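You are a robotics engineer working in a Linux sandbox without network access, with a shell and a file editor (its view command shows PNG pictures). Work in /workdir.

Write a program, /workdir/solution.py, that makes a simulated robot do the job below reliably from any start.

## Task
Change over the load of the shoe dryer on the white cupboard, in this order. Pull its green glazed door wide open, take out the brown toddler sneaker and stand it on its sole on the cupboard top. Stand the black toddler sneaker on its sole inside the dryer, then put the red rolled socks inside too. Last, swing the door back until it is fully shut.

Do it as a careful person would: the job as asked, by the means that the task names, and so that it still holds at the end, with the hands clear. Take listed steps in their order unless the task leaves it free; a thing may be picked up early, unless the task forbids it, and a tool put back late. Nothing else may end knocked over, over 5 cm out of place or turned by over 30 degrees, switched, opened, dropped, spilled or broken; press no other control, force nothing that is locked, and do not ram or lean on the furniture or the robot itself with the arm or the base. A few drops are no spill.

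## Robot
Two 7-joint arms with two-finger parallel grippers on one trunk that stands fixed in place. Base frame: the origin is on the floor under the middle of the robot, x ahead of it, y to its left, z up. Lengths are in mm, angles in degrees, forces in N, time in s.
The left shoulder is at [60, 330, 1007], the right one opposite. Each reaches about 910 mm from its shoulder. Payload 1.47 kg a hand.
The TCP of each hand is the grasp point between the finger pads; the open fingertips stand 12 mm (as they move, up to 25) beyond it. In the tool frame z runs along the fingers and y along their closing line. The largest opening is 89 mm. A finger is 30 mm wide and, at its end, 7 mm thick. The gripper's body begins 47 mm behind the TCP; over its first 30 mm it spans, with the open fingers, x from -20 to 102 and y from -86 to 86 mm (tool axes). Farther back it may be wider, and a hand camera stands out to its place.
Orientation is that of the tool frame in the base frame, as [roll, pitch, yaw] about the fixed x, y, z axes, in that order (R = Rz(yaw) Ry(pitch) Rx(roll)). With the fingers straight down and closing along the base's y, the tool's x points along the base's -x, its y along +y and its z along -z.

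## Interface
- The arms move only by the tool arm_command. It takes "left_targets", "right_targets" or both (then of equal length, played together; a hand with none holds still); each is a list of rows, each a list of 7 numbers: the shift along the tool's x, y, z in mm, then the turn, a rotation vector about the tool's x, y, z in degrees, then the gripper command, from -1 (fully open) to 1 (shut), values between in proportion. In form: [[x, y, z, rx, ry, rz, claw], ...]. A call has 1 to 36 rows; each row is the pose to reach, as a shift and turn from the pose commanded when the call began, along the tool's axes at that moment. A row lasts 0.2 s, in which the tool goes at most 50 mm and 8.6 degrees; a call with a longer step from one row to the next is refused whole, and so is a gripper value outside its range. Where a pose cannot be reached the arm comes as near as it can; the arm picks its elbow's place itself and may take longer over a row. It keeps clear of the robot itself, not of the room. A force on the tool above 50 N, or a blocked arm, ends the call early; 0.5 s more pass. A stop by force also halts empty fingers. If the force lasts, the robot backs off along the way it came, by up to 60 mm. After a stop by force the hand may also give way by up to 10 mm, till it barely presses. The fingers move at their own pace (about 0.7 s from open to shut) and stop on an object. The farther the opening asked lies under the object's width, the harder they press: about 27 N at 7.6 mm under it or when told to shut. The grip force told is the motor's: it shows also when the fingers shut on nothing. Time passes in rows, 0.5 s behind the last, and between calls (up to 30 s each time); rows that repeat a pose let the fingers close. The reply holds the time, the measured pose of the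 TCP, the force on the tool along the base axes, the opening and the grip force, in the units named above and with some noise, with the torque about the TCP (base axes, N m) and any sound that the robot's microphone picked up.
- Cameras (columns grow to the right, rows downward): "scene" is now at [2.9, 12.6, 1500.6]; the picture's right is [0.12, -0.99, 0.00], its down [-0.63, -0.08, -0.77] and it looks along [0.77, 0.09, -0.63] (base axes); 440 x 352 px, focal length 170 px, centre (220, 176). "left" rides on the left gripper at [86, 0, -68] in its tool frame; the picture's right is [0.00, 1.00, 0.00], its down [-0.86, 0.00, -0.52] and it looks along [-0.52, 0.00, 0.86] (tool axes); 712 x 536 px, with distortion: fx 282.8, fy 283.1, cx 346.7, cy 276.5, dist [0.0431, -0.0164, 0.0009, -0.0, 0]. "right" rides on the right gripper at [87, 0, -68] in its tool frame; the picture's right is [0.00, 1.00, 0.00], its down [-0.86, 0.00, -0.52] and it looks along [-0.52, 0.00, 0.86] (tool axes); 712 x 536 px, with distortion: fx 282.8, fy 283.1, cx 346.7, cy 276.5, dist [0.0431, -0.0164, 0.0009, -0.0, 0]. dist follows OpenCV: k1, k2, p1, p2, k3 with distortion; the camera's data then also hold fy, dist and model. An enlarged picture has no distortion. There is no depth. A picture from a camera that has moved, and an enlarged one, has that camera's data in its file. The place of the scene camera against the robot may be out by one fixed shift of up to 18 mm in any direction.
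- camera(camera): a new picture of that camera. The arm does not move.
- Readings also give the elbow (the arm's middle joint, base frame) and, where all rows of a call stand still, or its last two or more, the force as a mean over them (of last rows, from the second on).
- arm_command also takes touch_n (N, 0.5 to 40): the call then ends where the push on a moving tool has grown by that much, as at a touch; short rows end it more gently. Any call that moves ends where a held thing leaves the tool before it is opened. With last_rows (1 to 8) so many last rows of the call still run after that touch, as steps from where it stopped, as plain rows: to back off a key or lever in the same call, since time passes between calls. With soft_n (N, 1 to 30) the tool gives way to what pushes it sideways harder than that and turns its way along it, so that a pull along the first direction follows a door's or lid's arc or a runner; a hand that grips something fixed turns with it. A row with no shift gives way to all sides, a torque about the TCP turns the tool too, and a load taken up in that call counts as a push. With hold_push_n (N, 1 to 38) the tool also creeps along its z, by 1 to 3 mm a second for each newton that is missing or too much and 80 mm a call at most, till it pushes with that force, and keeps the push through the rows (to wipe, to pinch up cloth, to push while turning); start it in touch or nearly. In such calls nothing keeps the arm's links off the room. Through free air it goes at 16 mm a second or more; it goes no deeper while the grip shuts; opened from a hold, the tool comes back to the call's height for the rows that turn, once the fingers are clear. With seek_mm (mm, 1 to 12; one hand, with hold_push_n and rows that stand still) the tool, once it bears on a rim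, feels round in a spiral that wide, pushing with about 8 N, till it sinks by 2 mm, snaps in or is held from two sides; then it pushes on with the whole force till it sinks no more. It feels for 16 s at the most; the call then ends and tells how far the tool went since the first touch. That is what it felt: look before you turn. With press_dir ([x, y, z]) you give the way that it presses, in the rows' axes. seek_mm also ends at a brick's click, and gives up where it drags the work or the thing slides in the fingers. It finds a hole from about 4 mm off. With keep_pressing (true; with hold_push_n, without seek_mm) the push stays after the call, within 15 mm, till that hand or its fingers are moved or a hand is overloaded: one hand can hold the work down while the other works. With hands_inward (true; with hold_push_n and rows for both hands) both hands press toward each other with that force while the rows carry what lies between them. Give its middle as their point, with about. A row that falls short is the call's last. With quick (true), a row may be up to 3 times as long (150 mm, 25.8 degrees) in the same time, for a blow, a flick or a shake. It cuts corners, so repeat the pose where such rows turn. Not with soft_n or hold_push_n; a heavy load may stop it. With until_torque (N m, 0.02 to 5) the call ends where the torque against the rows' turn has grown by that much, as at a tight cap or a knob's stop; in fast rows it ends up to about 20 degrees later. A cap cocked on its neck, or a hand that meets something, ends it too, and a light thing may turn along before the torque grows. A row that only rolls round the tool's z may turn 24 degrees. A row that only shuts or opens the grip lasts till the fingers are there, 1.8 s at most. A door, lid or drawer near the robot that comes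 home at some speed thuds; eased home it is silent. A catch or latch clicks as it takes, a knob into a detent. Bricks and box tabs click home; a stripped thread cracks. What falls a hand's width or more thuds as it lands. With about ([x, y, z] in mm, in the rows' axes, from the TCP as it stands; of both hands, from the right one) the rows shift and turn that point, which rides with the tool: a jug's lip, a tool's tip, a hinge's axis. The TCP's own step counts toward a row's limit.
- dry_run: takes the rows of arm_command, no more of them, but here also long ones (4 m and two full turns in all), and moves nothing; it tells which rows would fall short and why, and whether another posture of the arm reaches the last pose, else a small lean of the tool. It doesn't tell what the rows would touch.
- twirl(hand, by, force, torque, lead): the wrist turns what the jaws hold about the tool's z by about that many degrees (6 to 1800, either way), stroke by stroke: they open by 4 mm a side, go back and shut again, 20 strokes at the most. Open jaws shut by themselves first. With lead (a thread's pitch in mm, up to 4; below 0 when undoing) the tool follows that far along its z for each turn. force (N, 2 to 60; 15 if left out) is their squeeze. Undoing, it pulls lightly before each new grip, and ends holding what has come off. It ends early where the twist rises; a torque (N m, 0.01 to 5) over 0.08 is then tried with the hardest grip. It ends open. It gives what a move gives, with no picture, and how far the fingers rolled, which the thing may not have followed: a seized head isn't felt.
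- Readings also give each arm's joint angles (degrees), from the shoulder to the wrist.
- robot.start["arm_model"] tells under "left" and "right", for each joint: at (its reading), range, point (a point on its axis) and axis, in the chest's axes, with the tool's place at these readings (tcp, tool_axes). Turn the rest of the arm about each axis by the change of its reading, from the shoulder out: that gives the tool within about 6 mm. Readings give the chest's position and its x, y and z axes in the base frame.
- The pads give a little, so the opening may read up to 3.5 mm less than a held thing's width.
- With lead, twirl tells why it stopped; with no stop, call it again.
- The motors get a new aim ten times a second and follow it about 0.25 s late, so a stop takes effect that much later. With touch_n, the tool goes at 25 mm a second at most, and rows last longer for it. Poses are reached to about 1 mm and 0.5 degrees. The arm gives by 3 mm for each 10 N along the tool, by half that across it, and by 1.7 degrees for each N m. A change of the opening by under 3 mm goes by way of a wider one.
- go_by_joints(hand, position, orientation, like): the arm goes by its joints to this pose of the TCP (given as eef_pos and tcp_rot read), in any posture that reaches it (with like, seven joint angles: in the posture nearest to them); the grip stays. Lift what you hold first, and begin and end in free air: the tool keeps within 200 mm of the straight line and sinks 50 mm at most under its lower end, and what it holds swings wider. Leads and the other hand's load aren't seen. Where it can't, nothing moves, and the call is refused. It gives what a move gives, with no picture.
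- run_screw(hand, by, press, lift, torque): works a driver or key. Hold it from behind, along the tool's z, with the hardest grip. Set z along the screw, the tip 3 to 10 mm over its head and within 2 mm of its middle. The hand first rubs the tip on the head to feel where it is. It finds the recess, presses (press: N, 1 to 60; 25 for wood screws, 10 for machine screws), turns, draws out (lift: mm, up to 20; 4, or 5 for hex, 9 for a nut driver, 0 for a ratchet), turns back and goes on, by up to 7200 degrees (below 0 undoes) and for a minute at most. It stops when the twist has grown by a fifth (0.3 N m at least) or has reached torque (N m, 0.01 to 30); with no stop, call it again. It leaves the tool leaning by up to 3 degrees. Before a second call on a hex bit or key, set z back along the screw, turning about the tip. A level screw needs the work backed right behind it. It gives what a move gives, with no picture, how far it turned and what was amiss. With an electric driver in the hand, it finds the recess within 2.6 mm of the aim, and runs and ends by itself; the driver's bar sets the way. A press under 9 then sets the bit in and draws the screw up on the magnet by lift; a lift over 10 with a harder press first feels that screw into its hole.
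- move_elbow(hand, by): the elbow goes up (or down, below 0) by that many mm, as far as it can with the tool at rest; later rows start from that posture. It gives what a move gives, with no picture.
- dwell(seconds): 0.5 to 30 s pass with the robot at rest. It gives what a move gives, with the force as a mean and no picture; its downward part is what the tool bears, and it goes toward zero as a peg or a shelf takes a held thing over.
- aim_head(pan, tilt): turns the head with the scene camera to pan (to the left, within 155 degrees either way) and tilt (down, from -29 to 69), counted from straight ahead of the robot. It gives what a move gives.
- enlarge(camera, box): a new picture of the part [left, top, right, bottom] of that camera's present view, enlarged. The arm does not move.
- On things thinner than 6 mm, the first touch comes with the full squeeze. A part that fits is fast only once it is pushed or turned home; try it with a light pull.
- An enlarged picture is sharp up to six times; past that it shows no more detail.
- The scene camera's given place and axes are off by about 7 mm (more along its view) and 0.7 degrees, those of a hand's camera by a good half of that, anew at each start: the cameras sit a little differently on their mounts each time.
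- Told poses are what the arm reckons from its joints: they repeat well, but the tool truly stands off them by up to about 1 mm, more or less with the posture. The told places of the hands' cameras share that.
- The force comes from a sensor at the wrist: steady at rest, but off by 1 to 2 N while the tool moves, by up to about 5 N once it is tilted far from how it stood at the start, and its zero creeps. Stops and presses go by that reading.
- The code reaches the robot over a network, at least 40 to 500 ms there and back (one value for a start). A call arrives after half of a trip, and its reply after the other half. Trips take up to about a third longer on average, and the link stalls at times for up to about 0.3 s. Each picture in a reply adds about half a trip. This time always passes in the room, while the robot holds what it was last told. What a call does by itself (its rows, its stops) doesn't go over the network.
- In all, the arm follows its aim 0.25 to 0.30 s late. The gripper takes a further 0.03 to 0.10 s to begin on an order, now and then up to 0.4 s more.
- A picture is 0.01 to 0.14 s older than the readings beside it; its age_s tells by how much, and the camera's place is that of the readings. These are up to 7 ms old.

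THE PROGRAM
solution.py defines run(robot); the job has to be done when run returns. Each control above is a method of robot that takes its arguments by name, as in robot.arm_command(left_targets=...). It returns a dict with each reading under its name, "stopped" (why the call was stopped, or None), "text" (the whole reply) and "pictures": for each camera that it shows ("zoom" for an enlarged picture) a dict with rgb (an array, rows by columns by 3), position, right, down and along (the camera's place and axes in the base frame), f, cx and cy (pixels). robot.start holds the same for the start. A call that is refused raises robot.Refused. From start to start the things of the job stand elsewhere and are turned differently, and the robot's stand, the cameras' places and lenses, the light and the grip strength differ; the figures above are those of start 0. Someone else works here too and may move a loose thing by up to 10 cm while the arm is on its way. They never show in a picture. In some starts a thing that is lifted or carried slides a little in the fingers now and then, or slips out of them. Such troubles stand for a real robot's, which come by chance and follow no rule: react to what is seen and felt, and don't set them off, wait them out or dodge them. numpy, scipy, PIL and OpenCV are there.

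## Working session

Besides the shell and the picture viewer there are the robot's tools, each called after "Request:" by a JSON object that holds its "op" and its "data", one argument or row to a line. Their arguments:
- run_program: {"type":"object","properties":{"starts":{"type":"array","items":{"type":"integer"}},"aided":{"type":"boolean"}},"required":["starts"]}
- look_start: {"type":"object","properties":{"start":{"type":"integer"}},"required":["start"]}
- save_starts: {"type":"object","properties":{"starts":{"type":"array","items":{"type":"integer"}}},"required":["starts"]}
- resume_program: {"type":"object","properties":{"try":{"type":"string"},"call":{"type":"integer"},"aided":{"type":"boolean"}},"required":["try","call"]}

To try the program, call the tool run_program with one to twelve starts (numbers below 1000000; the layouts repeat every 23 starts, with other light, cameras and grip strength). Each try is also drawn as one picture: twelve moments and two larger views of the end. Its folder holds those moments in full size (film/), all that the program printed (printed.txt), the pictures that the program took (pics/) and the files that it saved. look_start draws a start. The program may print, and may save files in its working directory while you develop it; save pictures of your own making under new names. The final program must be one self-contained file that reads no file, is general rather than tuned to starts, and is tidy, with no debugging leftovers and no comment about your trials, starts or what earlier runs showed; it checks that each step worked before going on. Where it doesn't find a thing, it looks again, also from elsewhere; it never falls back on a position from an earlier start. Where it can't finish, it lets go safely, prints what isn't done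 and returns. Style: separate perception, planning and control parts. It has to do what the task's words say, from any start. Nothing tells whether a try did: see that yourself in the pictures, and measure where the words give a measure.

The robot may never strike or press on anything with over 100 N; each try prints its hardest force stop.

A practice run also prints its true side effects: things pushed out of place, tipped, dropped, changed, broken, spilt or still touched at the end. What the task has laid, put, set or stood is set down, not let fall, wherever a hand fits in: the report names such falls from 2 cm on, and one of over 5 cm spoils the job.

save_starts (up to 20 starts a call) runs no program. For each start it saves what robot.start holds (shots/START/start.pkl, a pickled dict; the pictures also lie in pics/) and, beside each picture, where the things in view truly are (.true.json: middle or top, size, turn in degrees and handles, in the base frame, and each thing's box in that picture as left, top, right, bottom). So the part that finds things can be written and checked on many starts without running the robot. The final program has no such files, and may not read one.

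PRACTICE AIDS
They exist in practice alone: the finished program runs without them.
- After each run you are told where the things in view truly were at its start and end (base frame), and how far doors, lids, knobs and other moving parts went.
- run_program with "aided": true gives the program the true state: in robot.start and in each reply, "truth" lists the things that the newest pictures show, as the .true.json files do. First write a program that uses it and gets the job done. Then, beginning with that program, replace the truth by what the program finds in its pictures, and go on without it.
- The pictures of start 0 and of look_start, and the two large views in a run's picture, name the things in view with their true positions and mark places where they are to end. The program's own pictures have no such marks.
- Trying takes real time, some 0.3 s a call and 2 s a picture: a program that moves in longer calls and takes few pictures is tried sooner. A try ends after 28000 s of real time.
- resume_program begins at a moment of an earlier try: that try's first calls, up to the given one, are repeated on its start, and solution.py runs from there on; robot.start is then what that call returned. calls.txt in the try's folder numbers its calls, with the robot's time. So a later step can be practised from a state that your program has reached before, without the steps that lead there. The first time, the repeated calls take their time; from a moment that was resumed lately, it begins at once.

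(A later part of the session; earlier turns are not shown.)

```bash
cd /workdir; mkdir -p dev; cat > dev/summ.py <<'E'
import json,glob,pickle,sys
for s in range(23):
    th={}
    for c in ['scene','left','right']:
        for t in json.load(open(f'shots/{s}/pics/000_{c}.true.json'))['things']: th[t['name']]=t
    d=pickle.load(open(f'shots/{s}/start.pkl','rb'))
    print('==',s,d['left_eef_pos'],d['right_eef_pos'],d['head pan, tilt'])
    for n,t in th.items():
        print('   ',n,{k:v for k,v in t.items() if k not in('name','box','moves','tilt','now')})
E
python3 dev/summ.py
```

```text
== 0 [366.5, 136.8, 1162.4] [356.6, -161.7, 1141.2] [6.8, 39.4]
    shoe dryer door {'centre': [603.0, 84.0, 953.0], 'handles': [[565.0, -79.0, 955.0]], 'axis': [0.0, 0.0, -1.0], 'pivot': [585.0, 293.0, 800.0], 'shut_open': [0.0, 110.0]}
    right toddler suede sneaker {'centre': [716.0, 49.0, 869.0], 'size': [135.0, 59.0, 66.0], 'yaw': -177.0, 'foot_top_z': [836.0, 902.0]}
    shoe-care cupboard top {'top': [855.0, 300.0, 800.0], 'size': [1290.0, 450.0], 'yaw': -90.0}
    right toddler mesh sneaker {'centre': [778.0, -235.0, 835.0], 'size': [143.0, 63.0, 70.0], 'yaw': -87.0, 'foot_top_z': [800.0, 870.0]}
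    shoe dryer {'top': [773.0, 103.0, 836.0], 'size': [368.0, 320.0], 'yaw': 93.0}
    rolled socks {'centre': [662.0, -291.0, 830.0], 'size': [85.0, 70.0, 59.0], 'yaw': 74.0, 'foot_top_z': [800.0, 859.0]}
    start button of the shoe dryer {'centre': [599.0, -57.0, 1128.0], 'handles': [[595.0, -57.0, 1128.0]], 'axis': [1.0, 0.05, 0.0], 'shut_open': [0.0, 4.0]}
== 1 [417.6, 200.3, 1108.4] [349.9, -176.6, 1174.8] [8.2, 46.6]
    shoe dryer door {'centre': [595.0, 73.0, 953.0], 'handles': [[526.0, -79.0, 955.0]], 'axis': [0.0, 0.0, -1.0], 'pivot': [618.0, 282.0, 800.0], 'shut_open': [0.0, 110.0]}
    right toddler suede sneaker {'centre': [700.0, 17.0, 869.0], 'size': [135.0, 59.0, 66.0], 'yaw': 172.0, 'foot_top_z': [836.0, 902.0]}
    shoe-care cupboard top {'top': [805.0, 200.0, 800.0], 'size': [1290.0, 450.0], 'yaw': -90.0}
    right toddler mesh sneaker {'centre': [784.0, -349.0, 835.0], 'size': [143.0, 63.0, 70.0], 'yaw': 90.0, 'foot_top_z': [800.0, 870.0]}
    shoe dryer {'centre': [782.0, 57.0, 977.0], 'size': [400.0, 388.0, 355.0], 'yaw': 82.0, 'foot_top_z': [800.0, 1155.0]}
    rolled socks {'centre': [632.0, -342.0, 830.0], 'size': [85.0, 70.0, 59.0], 'yaw': -103.0, 'foot_top_z': [800.0, 859.0]}
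    start button of the shoe dryer {'centre': [564.0, -64.0, 1128.0], 'handles': [[560.0, -63.0, 1128.0]], 'axis': [0.99, -0.14, 0.0], 'shut_open': [0.0, 4.0]}
    right kids boot {'centre': [680.0, 360.0, 857.0], 'size': [190.0, 83.0, 114.0], 'yaw': -180.0, 'foot_top_z': [800.0, 914.0]}
== 2 [362.7, 147.6, 1179.7] [346.4, -182.5, 1164.7] [6.5, 49.3]
    shoe dryer door {'centre': [569.0, 60.0, 953.0], 'handles': [[522.0, -100.0, 955.0]], 'axis': [0.0, 0.0, -1.0], 'pivot': [562.0, 270.0, 800.0], 'shut_open': [0.0, 110.0]}
    right toddler suede sneaker {'centre': [680.0, 20.0, 869.0], 'size': [135.0, 59.0, 66.0], 'yaw': -180.0, 'foot_top_z': [836.0, 902.0]}
    shoe-care cupboard top {'top': [755.0, 250.0, 800.0], 'size': [1290.0, 450.0], 'yaw': -90.0}
    right toddler mesh sneaker {'centre': [593.0, -325.0, 835.0], 'size': [143.0, 63.0, 70.0], 'yaw': 73.0, 'foot_top_z': [800.0, 870.0]}
    shoe dryer {'centre': [756.0, 70.0, 977.0], 'size': [400.0, 388.0, 355.0], 'yaw': 90.0, 'foot_top_z': [800.0, 1155.0]}
    rolled socks {'centre': [725.0, -333.0, 830.0], 'size': [85.0, 70.0, 59.0], 'yaw': -69.0, 'foot_top_z': [800.0, 859.0]}
    start button of the shoe dryer {'centre': [558.0, -80.0, 1128.0], 'handles': [[554.0, -80.0, 1128.0]], 'axis': [1.0, 0.0, 0.0], 'shut_open': [0.0, 4.0]}
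== 3 [365.3, 138.9, 1092.4] [340.9, -192.9, 1140.3] [-0.6, 43.7]
    shoe dryer door {'centre': [603.0, 89.0, 953.0], 'handles': [[569.0, -75.0, 955.0]], 'axis': [0.0, 0.0, -1.0], 'pivot': [579.0, 297.0, 800.0], 'shut_open': [0.0, 110.0]}
    right toddler suede sneaker {'centre': [717.0, 57.0, 869.0], 'size': [135.0, 59.0, 66.0], 'yaw': -175.0, 'foot_top_z': [836.0, 902.0]}
    right toddler mesh sneaker {'centre': [716.0, -281.0, 835.0], 'size': [143.0, 63.0, 70.0], 'yaw': 75.0, 'foot_top_z': [800.0, 870.0]}
    shoe dryer {'centre': [789.0, 114.0, 977.0], 'size': [400.0, 388.0, 355.0], 'yaw': 95.0, 'foot_top_z': [800.0, 1155.0]}
    rolled socks {'centre': [822.0, -308.0, 830.0], 'size': [85.0, 70.0, 59.0], 'yaw': -3.0, 'foot_top_z': [800.0, 859.0]}
    start button of the shoe dryer {'centre': [603.0, -52.0, 1128.0], 'handles': [[599.0, -52.0, 1128.0]], 'axis': [1.0, 0.08, 0.0], 'shut_open': [0.0, 4.0]}
== 4 [369.3, 130.4, 1152.9] [354.8, -166.0, 1132.2] [6.8, 46.0]
    shoe dryer door {'centre': [596.0, 61.0, 953.0], 'handles': [[559.0, -102.0, 955.0]], 'axis': [0.0, 0.0, -1.0], 'pivot': [574.0, 270.0, 800.0], 'shut_open': [0.0, 110.0]}
    right toddler suede sneaker {'centre': [709.0, 28.0, 869.0], 'size': [135.0, 59.0, 66.0], 'yaw': -176.0, 'foot_top_z': [836.0, 902.0]}
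    right toddler mesh sneaker {'centre': [658.0, -345.0, 835.0], 'size': [143.0, 63.0, 70.0], 'yaw': -134.0, 'foot_top_z': [800.0, 870.0]}
    shoe dryer {'centre': [781.0, 83.0, 977.0], 'size': [400.0, 388.0, 355.0], 'yaw': 94.0, 'foot_top_z': [800.0, 1155.0]}
    rolled socks {'centre': [828.0, -303.0, 830.0], 'size': [85.0, 70.0, 59.0], 'yaw': 131.0, 'foot_top_z': [800.0, 859.0]}
    start button of the shoe dryer {'centre': [593.0, -79.0, 1128.0], 'handles': [[589.0, -80.0, 1128.0]], 'axis': [1.0, 0.07, 0.0], 'shut_open': [0.0, 4.0]}
== 5 [332.4, 207.6, 1186.0] [370.9, -122.7, 1096.2] [15.5, 45.7]
    shoe dryer door {'centre': [569.0, 160.0, 953.0], 'handles': [[522.0, 0.0, 955.0]], 'axis': [0.0, 0.0, -1.0], 'pivot': [562.0, 370.0, 800.0], 'shut_open': [0.0, 110.0]}
    right toddler suede sneaker {'centre': [680.0, 120.0, 869.0], 'size': [135.0, 59.0, 66.0], 'yaw': -180.0, 'foot_top_z': [836.0, 902.0]}
    shoe-care cupboard top {'top': [755.0, 350.0, 800.0], 'size': [1290.0, 450.0], 'yaw': -90.0}
    right toddler mesh sneaker {'centre': [732.0, -185.0, 835.0], 'size': [143.0, 63.0, 70.0], 'yaw': 41.0, 'foot_top_z': [800.0, 870.0]}
    shoe dryer {'top': [740.0, 170.0, 836.0], 'size': [368.0, 320.0], 'yaw': 90.0}
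    rolled socks {'centre': [579.0, -139.0, 830.0], 'size': [85.0, 70.0, 59.0], 'yaw': 106.0, 'foot_top_z': [800.0, 859.0]}
    start button of the shoe dryer {'centre': [557.0, 20.0, 1128.0], 'handles': [[553.0, 20.0, 1128.0]], 'axis': [1.0, 0.0, 0.0], 'shut_open': [0.0, 4.0]}
== 6 [359.3, 154.8, 1130.0] [364.7, -142.7, 1161.8] [-1.4, 50.5]
    shoe dryer door {'centre': [669.0, 60.0, 953.0], 'handles': [[622.0, -100.0, 955.0]], 'axis': [0.0, 0.0, -1.0], 'pivot': [662.0, 270.0, 800.0], 'shut_open': [0.0, 110.0]}
    right toddler suede sneaker {'centre': [780.0, 20.0, 869.0], 'size': [135.0, 59.0, 66.0], 'yaw': -180.0, 'foot_top_z': [836.0, 902.0]}
    right toddler mesh sneaker {'centre': [694.0, -196.0, 835.0], 'size': [143.0, 63.0, 70.0], 'yaw': 14.0, 'foot_top_z': [800.0, 870.0]}
    shoe dryer {'top': [840.0, 70.0, 836.0], 'size': [368.0, 320.0], 'yaw': 90.0}
    rolled socks {'centre': [805.0, -311.0, 830.0], 'size': [85.0, 70.0, 59.0], 'yaw': 144.0, 'foot_top_z': [800.0, 859.0]}
    start button of the shoe dryer {'centre': [658.0, -80.0, 1128.0], 'handles': [[654.0, -80.0, 1128.0]], 'axis': [1.0, 0.0, 0.0], 'shut_open': [0.0, 4.0]}
== 7 [338.7, 196.7, 1190.9] [366.4, -136.8, 1092.3] [6.9, 48.6]
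    shoe dryer door {'centre': [669.0, 160.0, 953.0], 'handles': [[622.0, 0.0, 955.0]], 'axis': [0.0, 0.0, -1.0], 'pivot': [662.0, 370.0, 800.0], 'shut_open': [0.0, 110.0]}
    right toddler suede sneaker {'centre': [780.0, 120.0, 869.0], 'size': [135.0, 59.0, 66.0], 'yaw': -180.0, 'foot_top_z': [836.0, 902.0]}
    right toddler mesh sneaker {'centre': [841.0, -158.0, 835.0], 'size': [143.0, 63.0, 70.0], 'yaw': -114.0, 'foot_top_z': [800.0, 870.0]}
    shoe dryer {'top': [840.0, 170.0, 836.0], 'size': [368.0, 320.0], 'yaw': 90.0}
    rolled socks {'centre': [727.0, -214.0, 830.0], 'size': [85.0, 70.0, 59.0], 'yaw': 102.0, 'foot_top_z': [800.0, 859.0]}
    start button of the shoe dryer {'centre': [657.0, 20.0, 1128.0], 'handles': [[653.0, 20.0, 1128.0]], 'axis': [1.0, 0.0, 0.0], 'shut_open': [0.0, 4.0]}
== 8 [378.2, 573.2, 1104.7] [355.5, -164.9, 1145.4] [3.1, 46.4]
    shoe dryer door {'centre': [619.0, 60.0, 953.0], 'handles': [[572.0, -100.0, 955.0]], 'axis': [0.0, 0.0, -1.0], 'pivot': [612.0, 270.0, 800.0], 'shut_open': [0.0, 110.0]}
    right toddler suede sneaker {'centre': [730.0, 20.0, 869.0], 'size': [135.0, 59.0, 66.0], 'yaw': -180.0, 'foot_top_z': [836.0, 902.0]}
    right toddler mesh sneaker {'centre': [781.0, -344.0, 835.0], 'size': [143.0, 63.0, 70.0], 'yaw': -86.0, 'foot_top_z': [800.0, 870.0]}
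    shoe dryer {'top': [790.0, 70.0, 836.0], 'size': [368.0, 320.0], 'yaw': 90.0}
    rolled socks {'centre': [691.0, -323.0, 830.0], 'size': [85.0, 70.0, 59.0], 'yaw': 92.0, 'foot_top_z': [800.0, 859.0]}
    start button of the shoe dryer {'centre': [608.0, -80.0, 1128.0], 'handles': [[604.0, -80.0, 1128.0]], 'axis': [1.0, 0.0, 0.0], 'shut_open': [0.0, 4.0]}
    shoe brush {'centre': [673.0, 680.0, 842.0], 'size': [163.0, 63.0, 84.0], 'yaw': -180.0, 'foot_top_z': [800.0, 884.0], 'handles': [[682.0, 680.0, 875.0]]}
    left kids boot {'centre': [680.0, 521.0, 857.0], 'size': [190.0, 83.0, 114.0], 'yaw': 176.0, 'foot_top_z': [800.0, 914.0]}
    shoe proofer bottle trigger {'centre': [720.0, 800.0, 980.0], 'handles': [[727.0, 800.0, 975.0]], 'axis': [0.0, 1.0, 0.0], 'pivot': [716.0, 800.0, 1003.0], 'shut_open': [0.0, 20.0]}
    shoe proofer bottle {'centre': [690.0, 800.0, 912.0], 'size': [99.0, 52.0, 225.0], 'yaw': -180.0, 'foot_top_z': [800.0, 1025.0]}
    right kids boot {'centre': [680.0, 410.0, 857.0], 'size': [190.0, 83.0, 114.0], 'yaw': -180.0, 'foot_top_z': [800.0, 914.0]}
== 9 [351.2, 173.1, 1195.3] [373.8, -117.2, 1172.7] [9.2, 41.2]
    shoe dryer door {'centre': [605.0, 126.0, 953.0], 'handles': [[559.0, -34.0, 955.0]], 'axis': [0.0, 0.0, -1.0], 'pivot': [596.0, 337.0, 800.0], 'shut_open': [0.0, 110.0]}
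    right toddler suede sneaker {'centre': [716.0, 87.0, 869.0], 'size': [135.0, 59.0, 66.0], 'yaw': -180.0, 'foot_top_z': [836.0, 902.0]}
    shoe-care cupboard top {'top': [805.0, 250.0, 800.0], 'size': [1290.0, 450.0], 'yaw': -90.0}
    right toddler mesh sneaker {'centre': [637.0, -235.0, 835.0], 'size': [143.0, 63.0, 70.0], 'yaw': 167.0, 'foot_top_z': [800.0, 870.0]}
    shoe dryer {'top': [776.0, 138.0, 836.0], 'size': [368.0, 320.0], 'yaw': 90.0}
    rolled socks {'centre': [703.0, -357.0, 830.0], 'size': [85.0, 70.0, 59.0], 'yaw': -79.0, 'foot_top_z': [800.0, 859.0]}
    start button of the shoe dryer {'centre': [595.0, -14.0, 1128.0], 'handles': [[591.0, -14.0, 1128.0]], 'axis': [1.0, 0.01, 0.0], 'shut_open': [0.0, 4.0]}
== 10 [348.9, 607.4, 1154.9] [349.2, -177.1, 1105.9] [9.5, 48.3]
    shoe dryer door {'centre': [619.0, 110.0, 953.0], 'handles': [[572.0, -50.0, 955.0]], 'axis': [0.0, 0.0, -1.0], 'pivot': [612.0, 320.0, 800.0], 'shut_open': [0.0, 110.0]}
    right toddler suede sneaker {'centre': [730.0, 70.0, 869.0], 'size': [135.0, 59.0, 66.0], 'yaw': -180.0, 'foot_top_z': [836.0, 902.0]}
    right toddler mesh sneaker {'centre': [774.0, -134.0, 835.0], 'size': [143.0, 63.0, 70.0], 'yaw': 4.0, 'foot_top_z': [800.0, 870.0]}
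    rolled socks {'centre': [732.0, -261.0, 830.0], 'size': [85.0, 70.0, 59.0], 'yaw': -16.0, 'foot_top_z': [800.0, 859.0]}
    start button of the shoe dryer {'centre': [608.0, -30.0, 1128.0], 'handles': [[604.0, -30.0, 1128.0]], 'axis': [1.0, 0.0, 0.0], 'shut_open': [0.0, 4.0]}
== 11 [331.5, 208.0, 1192.9] [368.5, -133.7, 1173.6] [15.8, 41.6]
    shoe dryer door {'centre': [584.0, 158.0, 953.0], 'handles': [[565.0, -7.0, 955.0]], 'axis': [0.0, 0.0, -1.0], 'pivot': [541.0, 364.0, 800.0], 'shut_open': [0.0, 110.0]}
    right toddler suede sneaker {'centre': [700.0, 138.0, 869.0], 'size': [135.0, 59.0, 66.0], 'yaw': -170.0, 'foot_top_z': [836.0, 902.0]}
    shoe-care cupboard top {'top': [755.0, 350.0, 800.0], 'size': [1290.0, 450.0], 'yaw': -90.0}
    right toddler mesh sneaker {'centre': [821.0, -132.0, 835.0], 'size': [143.0, 63.0, 70.0], 'yaw': 50.0, 'foot_top_z': [800.0, 870.0]}
    shoe dryer {'top': [751.0, 198.0, 836.0], 'size': [368.0, 320.0], 'yaw': 100.0}
    rolled socks {'centre': [663.0, -240.0, 830.0], 'size': [85.0, 70.0, 59.0], 'yaw': 47.0, 'foot_top_z': [800.0, 859.0]}
    start button of the shoe dryer {'centre': [597.0, 19.0, 1128.0], 'handles': [[593.0, 18.0, 1128.0]], 'axis': [0.99, 0.17, 0.0], 'shut_open': [0.0, 4.0]}
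== 12 [362.4, 147.6, 1118.4] [369.8, -128.9, 1104.6] [3.4, 50.1]
    shoe dryer door {'centre': [569.0, 110.0, 953.0], 'handles': [[522.0, -50.0, 955.0]], 'axis': [0.0, 0.0, -1.0], 'pivot': [562.0, 320.0, 800.0], 'shut_open': [0.0, 110.0]}
    right toddler suede sneaker {'centre': [680.0, 70.0, 869.0], 'size': [135.0, 59.0, 66.0], 'yaw': -180.0, 'foot_top_z': [836.0, 902.0]}
    shoe-care cupboard top {'top': [755.0, 300.0, 800.0], 'size': [1290.0, 450.0], 'yaw': -90.0}
    right toddler mesh sneaker {'centre': [741.0, -228.0, 835.0], 'size': [143.0, 63.0, 70.0], 'yaw': -25.0, 'foot_top_z': [800.0, 870.0]}
    shoe dryer {'centre': [756.0, 120.0, 977.0], 'size': [400.0, 388.0, 355.0], 'yaw': 90.0, 'foot_top_z': [800.0, 1155.0]}
    rolled socks {'centre': [587.0, -203.0, 830.0], 'size': [85.0, 70.0, 59.0], 'yaw': 15.0, 'foot_top_z': [800.0, 859.0]}
    start button of the shoe dryer {'centre': [557.0, -30.0, 1128.0], 'handles': [[553.0, -30.0, 1128.0]], 'axis': [1.0, 0.0, 0.0], 'shut_open': [0.0, 4.0]}
== 13 [464.5, 456.4, 1112.7] [317.9, -43.2, 1157.7] [13.7, 43.5]
    shoe dryer door {'centre': [635.0, 306.0, 953.0], 'handles': [[579.0, 148.0, 955.0]], 'axis': [0.0, 0.0, -1.0], 'pivot': [639.0, 516.0, 800.0], 'shut_open': [0.0, 110.0]}
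    right toddler suede sneaker {'centre': [744.0, 259.0, 869.0], 'size': [135.0, 59.0, 66.0], 'yaw': 177.0, 'foot_top_z': [836.0, 902.0]}
    shoe-care cupboard top {'top': [855.0, 450.0, 800.0], 'size': [1290.0, 450.0], 'yaw': -90.0}
    right toddler mesh sneaker {'centre': [779.0, 39.0, 835.0], 'size': [143.0, 63.0, 70.0], 'yaw': -3.0, 'foot_top_z': [800.0, 870.0]}
    shoe dryer {'centre': [822.0, 305.0, 977.0], 'size': [400.0, 388.0, 355.0], 'yaw': 87.0, 'foot_top_z': [800.0, 1155.0]}
    rolled socks {'centre': [761.0, -116.0, 830.0], 'size': [85.0, 70.0, 59.0], 'yaw': 126.0, 'foot_top_z': [800.0, 859.0]}
    start button of the shoe dryer {'centre': [616.0, 166.0, 1128.0], 'handles': [[612.0, 167.0, 1128.0]], 'axis': [1.0, -0.05, 0.0], 'shut_open': [0.0, 4.0]}
    right kids boot {'centre': [730.0, 609.0, 857.0], 'size': [190.0, 83.0, 114.0], 'yaw': 180.0, 'foot_top_z': [800.0, 914.0]}
== 14 [374.5, 113.1, 1182.3] [359.2, -156.5, 1102.6] [3.0, 56.9]
    shoe dryer door {'centre': [569.0, 60.0, 953.0], 'handles': [[522.0, -100.0, 955.0]], 'axis': [0.0, 0.0, -1.0], 'pivot': [562.0, 270.0, 800.0], 'shut_open': [0.0, 110.0]}
    right toddler suede sneaker {'centre': [680.0, 20.0, 869.0], 'size': [135.0, 59.0, 66.0], 'yaw': -180.0, 'foot_top_z': [836.0, 902.0]}
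    shoe-care cupboard top {'top': [755.0, 250.0, 800.0], 'size': [1290.0, 450.0], 'yaw': -90.0}
    right toddler mesh sneaker {'centre': [704.0, -233.0, 835.0], 'size': [143.0, 63.0, 70.0], 'yaw': 101.0, 'foot_top_z': [800.0, 870.0]}
    shoe dryer {'centre': [756.0, 70.0, 977.0], 'size': [400.0, 388.0, 355.0], 'yaw': 90.0, 'foot_top_z': [800.0, 1155.0]}
    rolled socks {'centre': [569.0, -246.0, 830.0], 'size': [85.0, 70.0, 59.0], 'yaw': 87.0, 'foot_top_z': [800.0, 859.0]}
    start button of the shoe dryer {'centre': [558.0, -80.0, 1128.0], 'handles': [[554.0, -80.0, 1128.0]], 'axis': [1.0, 0.0, 0.0], 'shut_open': [0.0, 4.0]}
== 15 [530.9, 79.3, 1123.7] [331.6, -208.5, 1158.3] [-12.3, 48.2]
    shoe dryer door {'centre': [569.0, -40.0, 953.0], 'handles': [[522.0, -200.0, 955.0]], 'axis': [0.0, 0.0, -1.0], 'pivot': [562.0, 170.0, 800.0], 'shut_open': [0.0, 110.0]}
    right toddler suede sneaker {'centre': [680.0, -80.0, 869.0], 'size': [135.0, 59.0, 66.0], 'yaw': -180.0, 'foot_top_z': [836.0, 902.0]}
    right toddler mesh sneaker {'centre': [756.0, -388.0, 835.0], 'size': [143.0, 63.0, 70.0], 'yaw': -84.0, 'foot_top_z': [800.0, 870.0]}
    shoe dryer {'centre': [756.0, -30.0, 977.0], 'size': [400.0, 388.0, 355.0], 'yaw': 90.0, 'foot_top_z': [800.0, 1155.0]}
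    rolled socks {'centre': [561.0, -349.0, 830.0], 'size': [85.0, 70.0, 59.0], 'yaw': -98.0, 'foot_top_z': [800.0, 859.0]}
    start button of the shoe dryer {'centre': [557.0, -180.0, 1128.0], 'handles': [[553.0, -180.0, 1128.0]], 'axis': [1.0, 0.0, 0.0], 'shut_open': [0.0, 4.0]}
    right kids boot {'centre': [630.0, 309.0, 857.0], 'size': [190.0, 83.0, 114.0], 'yaw': 180.0, 'foot_top_z': [800.0, 914.0]}
== 16 [379.9, 95.7, 1156.5] [337.3, -198.9, 1129.7] [-9.7, 50.7]
    shoe dryer door {'centre': [700.0, -27.0, 953.0], 'handles': [[568.0, -129.0, 955.0]], 'axis': [0.0, 0.0, -1.0], 'pivot': [817.0, 148.0, 800.0], 'shut_open': [0.0, 110.0]}
    right toddler suede sneaker {'centre': [766.0, -124.0, 869.0], 'size': [135.0, 59.0, 66.0], 'yaw': 144.0, 'foot_top_z': [836.0, 902.0]}
    right toddler mesh sneaker {'centre': [549.0, -460.0, 835.0], 'size': [143.0, 63.0, 70.0], 'yaw': -98.0, 'foot_top_z': [800.0, 870.0]}
    shoe dryer {'top': [844.0, -118.0, 836.0], 'size': [368.0, 320.0], 'yaw': 54.0}
    rolled socks {'centre': [597.0, -279.0, 830.0], 'size': [85.0, 70.0, 59.0], 'yaw': -58.0, 'foot_top_z': [800.0, 859.0]}
    start button of the shoe dryer {'centre': [609.0, -133.0, 1128.0], 'handles': [[605.0, -131.0, 1128.0]], 'axis': [0.81, -0.59, 0.0], 'shut_open': [0.0, 4.0]}
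== 17 [318.6, 635.6, 1158.5] [384.3, -72.5, 1155.4] [16.9, 47.2]
    shoe dryer door {'centre': [667.0, 192.0, 953.0], 'handles': [[636.0, 28.0, 955.0]], 'axis': [0.0, 0.0, -1.0], 'pivot': [639.0, 400.0, 800.0], 'shut_open': [0.0, 110.0]}
    right toddler suede sneaker {'centre': [781.0, 163.0, 869.0], 'size': [135.0, 59.0, 66.0], 'yaw': -174.0, 'foot_top_z': [836.0, 902.0]}
    shoe-care cupboard top {'top': [855.0, 350.0, 800.0], 'size': [1290.0, 450.0], 'yaw': -90.0}
    right toddler mesh sneaker {'centre': [801.0, -100.0, 835.0], 'size': [143.0, 63.0, 70.0], 'yaw': 153.0, 'foot_top_z': [800.0, 870.0]}
    shoe dryer {'top': [836.0, 219.0, 836.0], 'size': [368.0, 320.0], 'yaw': 96.0}
    rolled socks {'centre': [740.0, -226.0, 830.0], 'size': [85.0, 70.0, 59.0], 'yaw': -160.0, 'foot_top_z': [800.0, 859.0]}
    start button of the shoe dryer {'centre': [669.0, 52.0, 1128.0], 'handles': [[665.0, 51.0, 1128.0]], 'axis': [1.0, 0.1, 0.0], 'shut_open': [0.0, 4.0]}
== 18 [373.2, 273.0, 1106.9] [485.6, -77.1, 1110.9] [16.3, 38.6]
    shoe dryer door {'centre': [619.0, 210.0, 953.0], 'handles': [[572.0, 50.0, 955.0]], 'axis': [0.0, 0.0, -1.0], 'pivot': [612.0, 420.0, 800.0], 'shut_open': [0.0, 110.0]}
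    right toddler suede sneaker {'centre': [730.0, 170.0, 869.0], 'size': [135.0, 59.0, 66.0], 'yaw': -180.0, 'foot_top_z': [836.0, 902.0]}
    shoe-care cupboard top {'top': [805.0, 400.0, 800.0], 'size': [1290.0, 450.0], 'yaw': -90.0}
    right toddler mesh sneaker {'centre': [849.0, -68.0, 835.0], 'size': [143.0, 63.0, 70.0], 'yaw': 143.0, 'foot_top_z': [800.0, 870.0]}
    shoe dryer {'top': [790.0, 220.0, 836.0], 'size': [368.0, 320.0], 'yaw': 90.0}
    rolled socks {'centre': [816.0, -218.0, 830.0], 'size': [85.0, 70.0, 59.0], 'yaw': 5.0, 'foot_top_z': [800.0, 859.0]}
    start button of the shoe dryer {'centre': [607.0, 70.0, 1128.0], 'handles': [[603.0, 70.0, 1128.0]], 'axis': [1.0, 0.0, 0.0], 'shut_open': [0.0, 4.0]}
== 19 [368.5, 132.6, 1196.1] [347.0, -181.4, 1177.6] [-3.1, 45.4]
    shoe dryer door {'centre': [619.0, -11.0, 953.0], 'handles': [[553.0, -164.0, 955.0]], 'axis': [0.0, 0.0, -1.0], 'pivot': [636.0, 199.0, 800.0], 'shut_open': [0.0, 110.0]}
    right toddler suede sneaker {'centre': [724.0, -64.0, 869.0], 'size': [135.0, 59.0, 66.0], 'yaw': 173.0, 'foot_top_z': [836.0, 902.0]}
    shoe-care cupboard top {'top': [805.0, 100.0, 800.0], 'size': [1290.0, 450.0], 'yaw': -90.0}
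    right toddler mesh sneaker {'centre': [835.0, -382.0, 835.0], 'size': [143.0, 63.0, 70.0], 'yaw': -100.0, 'foot_top_z': [800.0, 870.0]}
    shoe dryer {'top': [789.0, -21.0, 836.0], 'size': [368.0, 320.0], 'yaw': 83.0}
    rolled socks {'centre': [689.0, -389.0, 830.0], 'size': [85.0, 70.0, 59.0], 'yaw': -172.0, 'foot_top_z': [800.0, 859.0]}
    start button of the shoe dryer {'centre': [591.0, -148.0, 1128.0], 'handles': [[587.0, -148.0, 1128.0]], 'axis': [0.99, -0.12, 0.0], 'shut_open': [0.0, 4.0]}
== 20 [374.1, 115.5, 1116.9] [363.4, -144.8, 1119.9] [-4.9, 49.4]
    shoe dryer door {'centre': [569.0, 60.0, 953.0], 'handles': [[522.0, -100.0, 955.0]], 'axis': [0.0, 0.0, -1.0], 'pivot': [562.0, 270.0, 800.0], 'shut_open': [0.0, 110.0]}
    right toddler suede sneaker {'centre': [680.0, 20.0, 869.0], 'size': [135.0, 59.0, 66.0], 'yaw': -180.0, 'foot_top_z': [836.0, 902.0]}
    shoe-care cupboard top {'top': [755.0, 250.0, 800.0], 'size': [1290.0, 450.0], 'yaw': -90.0}
    right toddler mesh sneaker {'centre': [713.0, -248.0, 835.0], 'size': [143.0, 63.0, 70.0], 'yaw': 62.0, 'foot_top_z': [800.0, 870.0]}
    shoe dryer {'centre': [756.0, 70.0, 977.0], 'size': [400.0, 388.0, 355.0], 'yaw': 90.0, 'foot_top_z': [800.0, 1155.0]}
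    rolled socks {'centre': [587.0, -259.0, 830.0], 'size': [85.0, 70.0, 59.0], 'yaw': -95.0, 'foot_top_z': [800.0, 859.0]}
    start button of the shoe dryer {'centre': [558.0, -80.0, 1128.0], 'handles': [[554.0, -80.0, 1128.0]], 'axis': [1.0, 0.0, 0.0], 'shut_open': [0.0, 4.0]}
== 21 [359.4, 156.7, 1151.2] [416.5, -201.3, 1091.1] [9.2, 34.2]
    shoe dryer door {'centre': [756.0, 127.0, 953.0], 'handles': [[715.0, -34.0, 955.0]], 'axis': [0.0, 0.0, -1.0], 'pivot': [741.0, 337.0, 800.0], 'shut_open': [0.0, 110.0]}
    right toddler suede sneaker {'centre': [868.0, 91.0, 869.0], 'size': [135.0, 59.0, 66.0], 'yaw': -178.0, 'foot_top_z': [836.0, 902.0]}
    right toddler mesh sneaker {'centre': [902.0, -174.0, 835.0], 'size': [143.0, 63.0, 70.0], 'yaw': -110.0, 'foot_top_z': [800.0, 870.0]}
    shoe dryer {'top': [926.0, 144.0, 836.0], 'size': [368.0, 320.0], 'yaw': 92.0}
    rolled socks {'centre': [717.0, -226.0, 830.0], 'size': [85.0, 70.0, 59.0], 'yaw': -92.0, 'foot_top_z': [800.0, 859.0]}
== 22 [369.3, 130.6, 1098.9] [334.9, -201.8, 1161.3] [0.4, 47.0]
    shoe dryer door {'centre': [569.0, 60.0, 953.0], 'handles': [[522.0, -100.0, 955.0]], 'axis': [0.0, 0.0, -1.0], 'pivot': [562.0, 270.0, 800.0], 'shut_open': [0.0, 110.0]}
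    right toddler suede sneaker {'centre': [680.0, 20.0, 869.0], 'size': [135.0, 59.0, 66.0], 'yaw': -180.0, 'foot_top_z': [836.0, 902.0]}
    shoe-care cupboard top {'top': [755.0, 250.0, 800.0], 'size': [1290.0, 450.0], 'yaw': -90.0}
    right toddler mesh sneaker {'centre': [718.0, -316.0, 835.0], 'size': [143.0, 63.0, 70.0], 'yaw': -131.0, 'foot_top_z': [800.0, 870.0]}
    shoe dryer {'centre': [756.0, 70.0, 977.0], 'size': [400.0, 388.0, 355.0], 'yaw': 90.0, 'foot_top_z': [800.0, 1155.0]}
    rolled socks {'centre': [575.0, -274.0, 830.0], 'size': [85.0, 70.0, 59.0], 'yaw': 22.0, 'foot_top_z': [800.0, 859.0]}
    start button of the shoe dryer {'centre': [557.0, -80.0, 1128.0], 'handles': [[553.0, -80.0, 1128.0]], 'axis': [1.0, 0.0, 0.0], 'shut_open': [0.0, 4.0]}
```

```bash
cd /workdir; cat > dev/mont.py <<'E'
import cv2,numpy as np
ims=[]
for s in range(23):
    im=cv2.imread(f'shots/{s}/pics/000_scene.png')[60:290,40:400]
    im=cv2.resize(im,None,fx=1.3,fy=1.3,interpolation=cv2.INTER_CUBIC)
    cv2.putText(im,str(s),(5,20),0,0.7,(0,255,255),2)
    ims.append(im)
ims.append(ims[0]*0)
for k in range(2):
    cv2.imwrite(f'dev/m{k}.png',np.vstack([np.hstack(ims[k*12+i*4:k*12+i*4+4]) for i in range(3)]))
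E
python3 dev/mont.py
```

```text
(no output)
```

View /workdir/dev/m0.png

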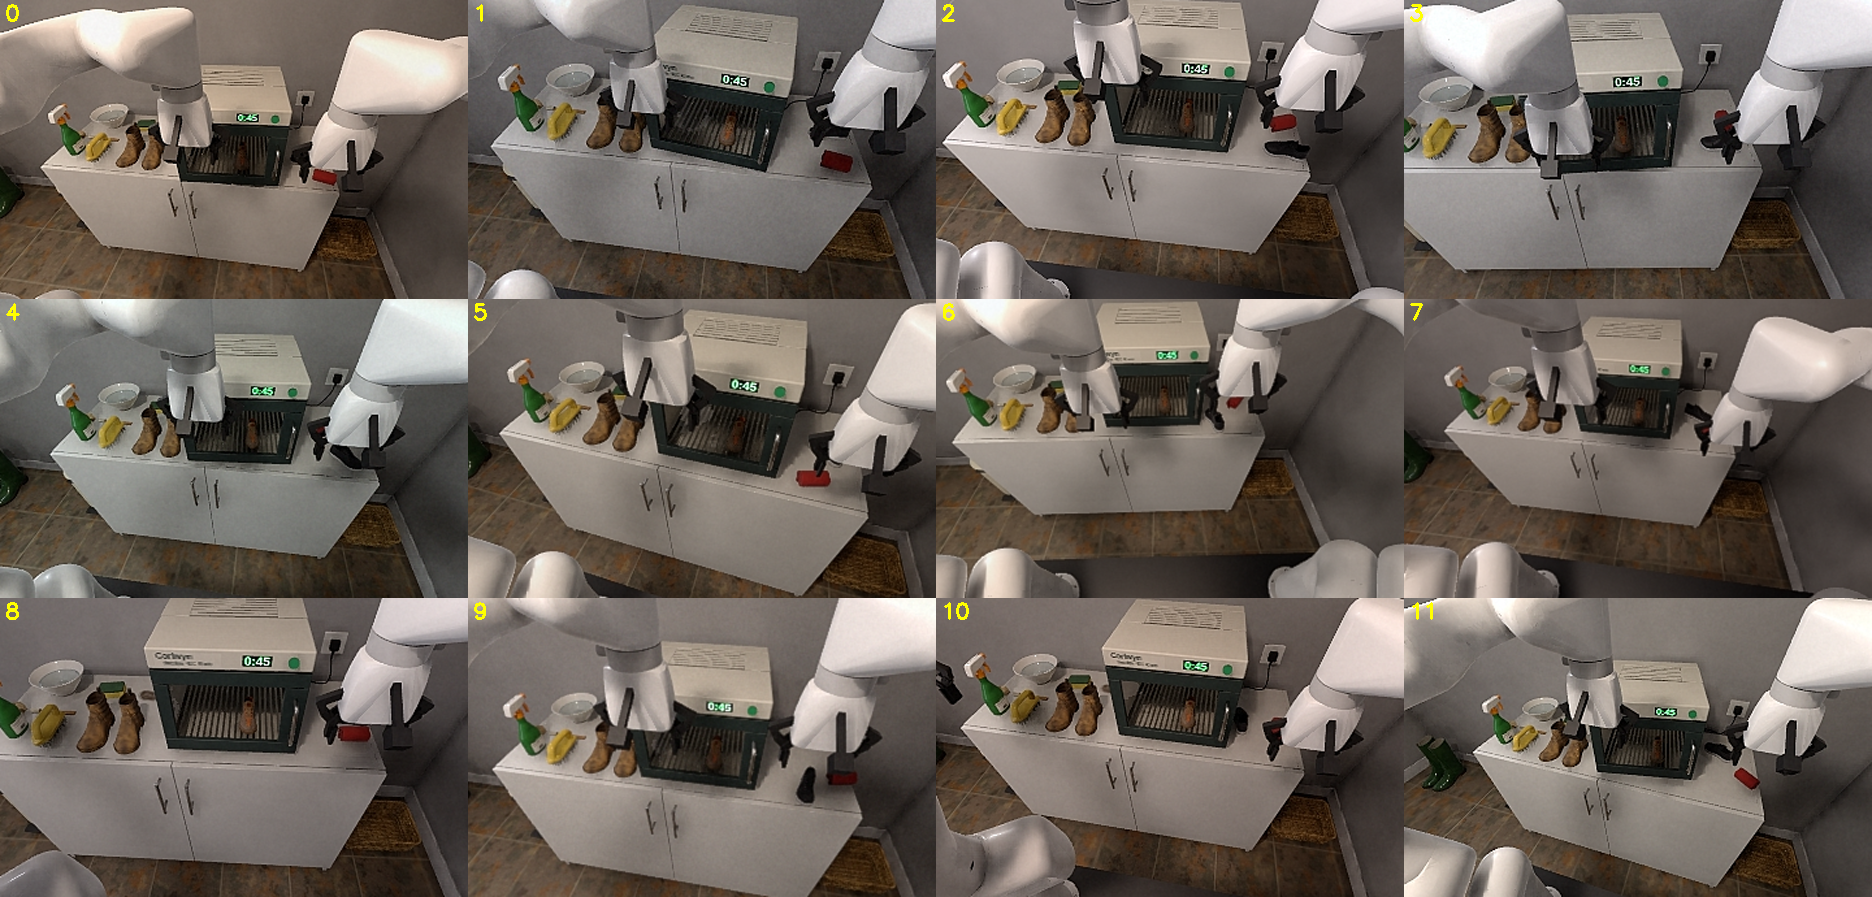

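View /workdir/dev/m1.png

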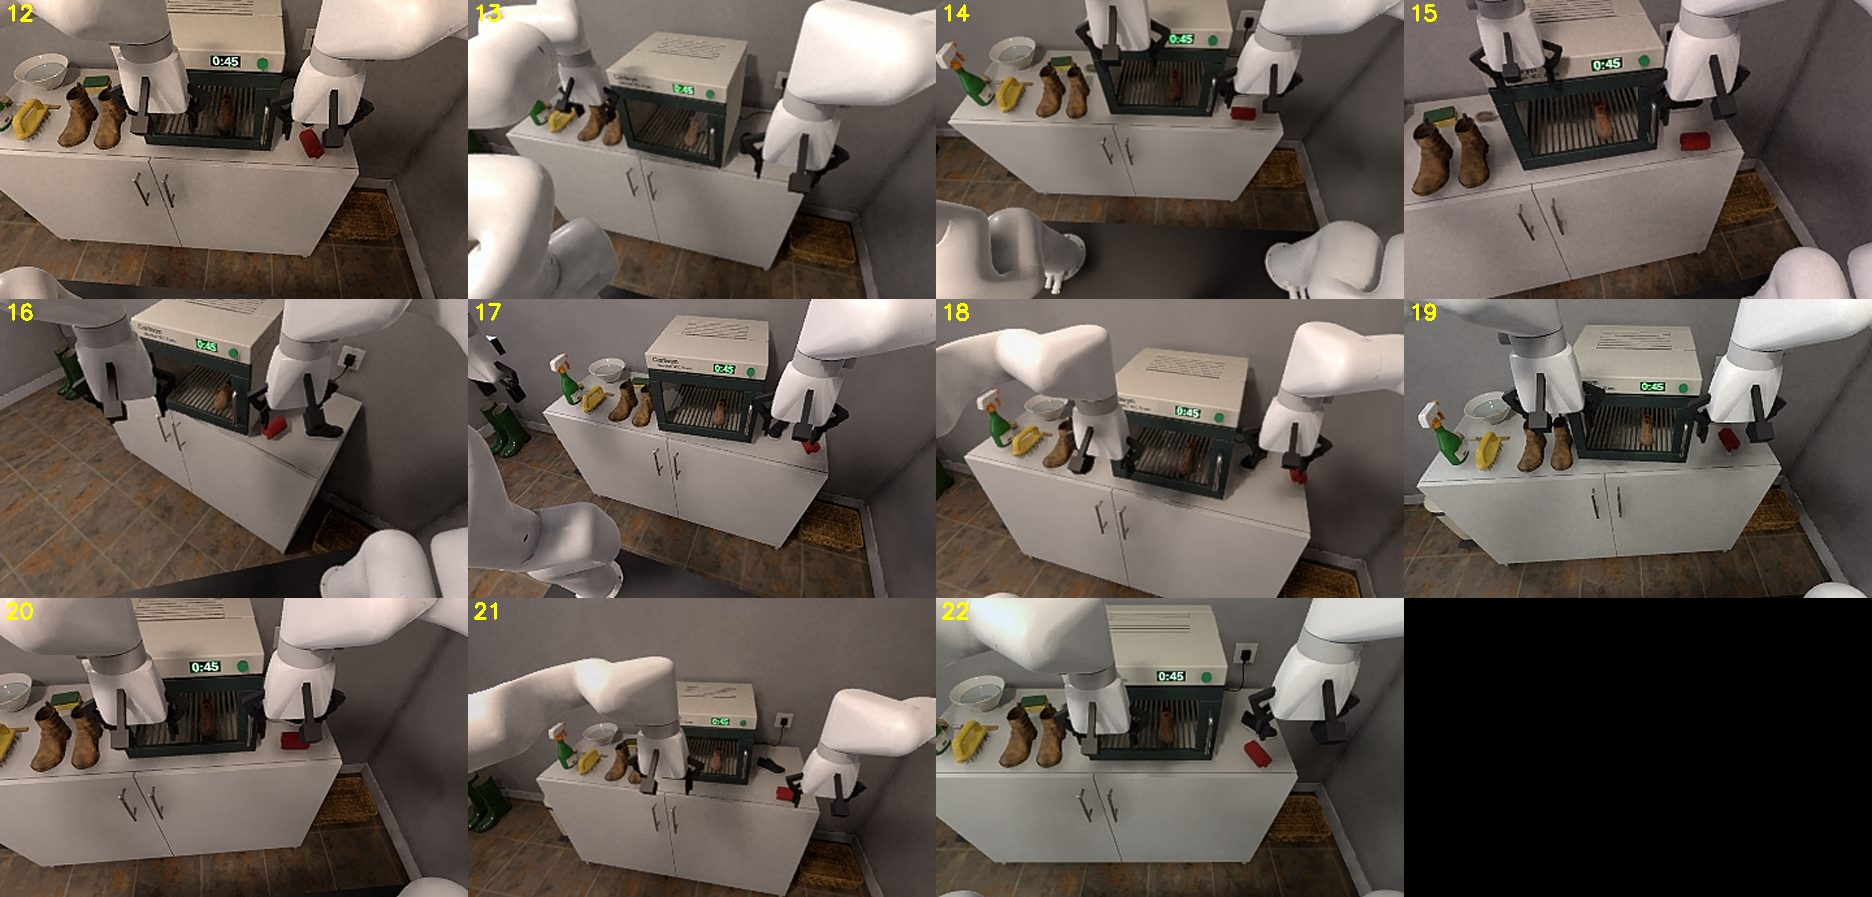

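```bash
cd /workdir; cat > dev/base.py <<'E'
import numpy as np, pickle, time
from scipy.spatial.transform import Rotation as Rot
def rpy(a): return Rot.from_euler('xyz',a,degrees=True).as_matrix()
def torpy(R): return Rot.from_matrix(R).as_euler('xyz',degrees=True)
def tool(yaw,pitch,roll=0):
    # fingers head along yaw, pitch below horizontal; camera (tool x) on the upper side
    y,p=np.radians([yaw,pitch])
    z=np.array([np.cos(y)*np.cos(p),np.sin(y)*np.cos(p),-np.sin(p)])
    x=np.array([np.cos(y)*np.sin(p),np.sin(y)*np.sin(p),np.cos(p)])
    return np.c_[x,np.cross(z,x),z]@Rot.from_euler('z',roll,degrees=True).as_matrix()
class B:
    def __init__(s,robot): s.r=robot; s.last=robot.start; s.grip={'left':-1,'right':-1}; s.n=0
    def pose(s,h): return np.array(s.last[h+'_eef_pos']),rpy(s.last[h+'_tcp_rot'])
    def move(s,h,p,R,g=None,step=40,**kw):
        if g is not None: s.grip[h]=g
        while True:
            p0,R0=s.pose(h)
            d=R0.T@(np.array(p)-p0); rv=Rot.from_matrix(R0.T@R).as_rotvec(degrees=True)
            n=int(max(1,np.ceil(np.linalg.norm(d)/step),np.ceil(np.linalg.norm(rv)/7.5)))
            rows=[[*(d*i/n),*(rv*i/n),s.grip[h]] for i in range(1,min(n,36)+1)]
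            t=time.time()
            s.last=s.r.arm_command(**{h+'_targets':[[float(v) for v in r] for r in rows]},**kw)
            print('move',h,np.round(p),'->',s.last[h+'_eef_pos'],s.last[h+'_tcp_rot'],s.last[h+'_joint angles'],s.last['stopped'],list(s.last.get('pictures',{})),round(time.time()-t,2))
            if n<=36 or s.last['stopped']: return s.last
    def keep(s,name,r):
        pickle.dump(r,open(f'{name}.pkl','wb'))
E
cat dev/base.py > solution.py; cat >> solution.py <<'E'
def run(robot):
    b=B(robot)
    print([m for m in dir(robot) if not m.startswith('_')])
    r=b.move('left',[250,620,1250],rpy([180,0,180]))
    print(r['text']); print(r.keys())
    r=b.move('right',[300,-450,1250],rpy([180,0,180]))
    r=robot.camera(camera='scene'); print(r['text']); print(r.keys()); b.keep('s0',r)
    r=robot.enlarge(camera='scene',box=[150,90,330,234]); print(r['text']); b.keep('s1',r)
    print({k:v for k,v in r['pictures']['zoom'].items() if k!='rgb'})
    R=tool(0,45)
    p0,R0=b.pose('right')
    rv=Rot.from_matrix(R0.T@R).as_rotvec(degrees=True); d=R0.T@(np.array([400,-200,1100])-p0)
    r=robot.dry_run(right_targets=[[*map(float,d),*map(float,rv),-1]]); print(r)
    r=robot.go_by_joints(hand='right',position=[400,-200,1100],orientation=list(map(float,torpy(R)))); print(r['text']); b.last=r
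    r=robot.camera(camera='right'); b.keep('r0',r)
    r=robot.enlarge(camera='scene',box=[150,90,370,266]); b.keep('s2',r)
    r=b.move('right',[400,0,1000],tool(0,10))
    r=robot.camera(camera='right'); b.keep('r1',r)
    r=robot.enlarge(camera='scene',box=[150,120,370,296]); b.keep('s3',r)
E
```

```text
(no output)
```

Request:
{"op": "run_program", "data": {
  "starts": [0],
  "aided": true
}}

```text
start 0: the program ran to its end; ended at 13 s after 11 calls; force stops 0; side effects: none; picture: runs/004_start0/film.png
truly, at the start (base frame, mm): shoe dryer door middle [603.0, 84.0, 953.0], turned to 0.0 degrees (shut 0.0, open 110.0); right toddler suede sneaker middle [716.0, 49.0, 869.0], turned -177.0 degrees; shoe-care cupboard top top [855.0, 300.0, 800.0], turned -90.0 degrees; right toddler mesh sneaker middle [778.0, -235.0, 835.0], turned -87.0 degrees; shoe dryer top [773.0, 103.0, 836.0], turned 93.0 degrees; rolled socks middle [662.0, -291.0, 830.0], turned 74.0 degrees; start button of the shoe dryer middle [599.0, -57.0, 1128.0], slid to -0.0 (shut 0.0, open 4.0)
truly, at the end (base frame, mm): shoe dryer door middle [603.0, 84.0, 953.0], turned to 0.0 degrees (shut 0.0, open 110.0); right toddler suede sneaker middle [716.0, 49.0, 869.0], turned -177.0 degrees; shoe-care cupboard top top [855.0, 300.0, 800.0], turned -90.0 degrees; right toddler mesh sneaker middle [778.0, -235.0, 835.0], turned -87.0 degrees; shoe dryer top [773.0, 103.0, 836.0], turned 93.0 degrees; rolled socks middle [662.0, -291.0, 830.0], turned 74.0 degrees; start button of the shoe dryer middle [599.0, -57.0, 1128.0], slid to -0.0 (shut 0.0, open 4.0); shoe dryer middle [789.0, 104.0, 977.0], turned 93.0 degrees
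truly, parts that move: shoe dryer door turns from 0 (shut) to 110 (open) degrees: 0 at the start, 0 to 0 on the way, 0 at the end; start button of the shoe dryer slides from 0 (shut) to 4 (open) mm: -0 at the start, -0 to -0 on the way, -0 at the end
27.8, -160.9] None [] 3.02
taken
dict_keys(['stopped', 'text', 'taken', 'truth', 'pictures'])
2.44 times; it has an f, cx and cy of its own
{'position': array([   2.9,   12.4, 1500.6]), 'right': array([ 1.185e-01, -9.930e-01, -1.000e-04]), 'down': array([-0.6304, -0.0752, -0.7726]), 'along': array([ 0.7672,  0.0916, -0.6348]), 'f': 415.5, 'cx': 171.1, 'cy': 210.2, 'age_s': 0.028}
{'stopped': None, 'text': "right hand would fall short: row 1 (row 1: the arm would meet the robot's body; short by 183.0 mm and 107.0 degrees; another posture of the arm reaches the last pose)", 'right hand would fall short': "row 1 (row 1: the arm would meet the robot's body; short by 183.0 mm and 107.0 degrees; another posture of the arm reaches the last pose)", 'truth': [{'name': 'shoe dryer door', 'centre': [603.0, 84.0, 953.0], 'handles': [[565.0, -79.0, 955.0]], 'moves': 'turns', 'axis': [0.0, 0.0, -1.0], 'pivot': [585.0, 293.0, 800.0], 'now': 0.0, 'shut_open': [0.0, 110.0]}, {'name': 'right toddler suede sneaker', 'centre': [716.0, 49.0, 869.0], 'size': [135.0, 59.0, 66.0], 'yaw': -177.0, 'tilt': 0, 'foot_top_z': [836.0, 902.0]}, {'name': 'shoe-care cupboard top', 'top': [855.0, 300.0, 800.0], 'size': [1290.0, 450.0], 'yaw': -90.0}, {'name': 'right toddler mesh sneaker', 'centre': [778.0, -235.0, 835.0], 'size': [143.0, 63.0, 70.0], 'yaw': -87.0, 'tilt': 0, 'foot_top_z': [800.0, 870.0]}, {'name': 'shoe dryer', 'top': [773.0, 103.0, 836.0], 'size': [368.0, 320.0], 'yaw': 93.0}, {'name': 'rolled socks', 'centre': [662.0, -291.0, 830.0], 'size':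 [85.0, 70.0, 59.0], 'yaw': 74.0, 'tilt': 0, 'foot_top_z': [800.0, 859.0]}], 'pictures': {}}
clock: 9.4
left_eef_pos: [250.3, 619.9, 1250.1]
left_tcp_rot: [180.0, 0.0, 180.0]
left_force: [-0.1, 0.1, -0.1]
left_wrist_torque: [-0.02, -0.01, 0.01]
left_grip_width: 88.8
left_finger_force: 0.0
left_joint angles: [78.1, -63.3, -28.6, 74.7, -62.3, 151.1, -174.7]
left_elbow: [35.1, 571.0, 1180.0]
right_eef_pos: [400.2, -200.0, 1100.1]
right_tcp_rot: [-179.7, -45.2, -0.2]
right_force: [0.2, -0.2, -0.7]
right_wrist_torque: [0.0, -0.13, 0.05]
right_grip_width: 88.8
right_finger_force: 0.1
right_joint angles: [-23.1, -71.0, 38.6, 152.7, 42.4, 48.1, -8.6]
right_elbow: [-170.0, -197.0, 1141.0]
chest position: [-0.1, -0.0, 1006.9]
chest axes: [[1.0, 0.0, 0.0], [0.0, 1.0, 0.0], [0.0, 0.0, 1.0]]
head pan, tilt: [6.8, 39.4]
move right [ 400    0 1000] -> [399.3, -0.2, 998.5] [178.7, -79.9, 1.3] [-23.2, -74.4, 82.0, 153.5, -19.1, 3.5, 95.4] None [] 4.37
```

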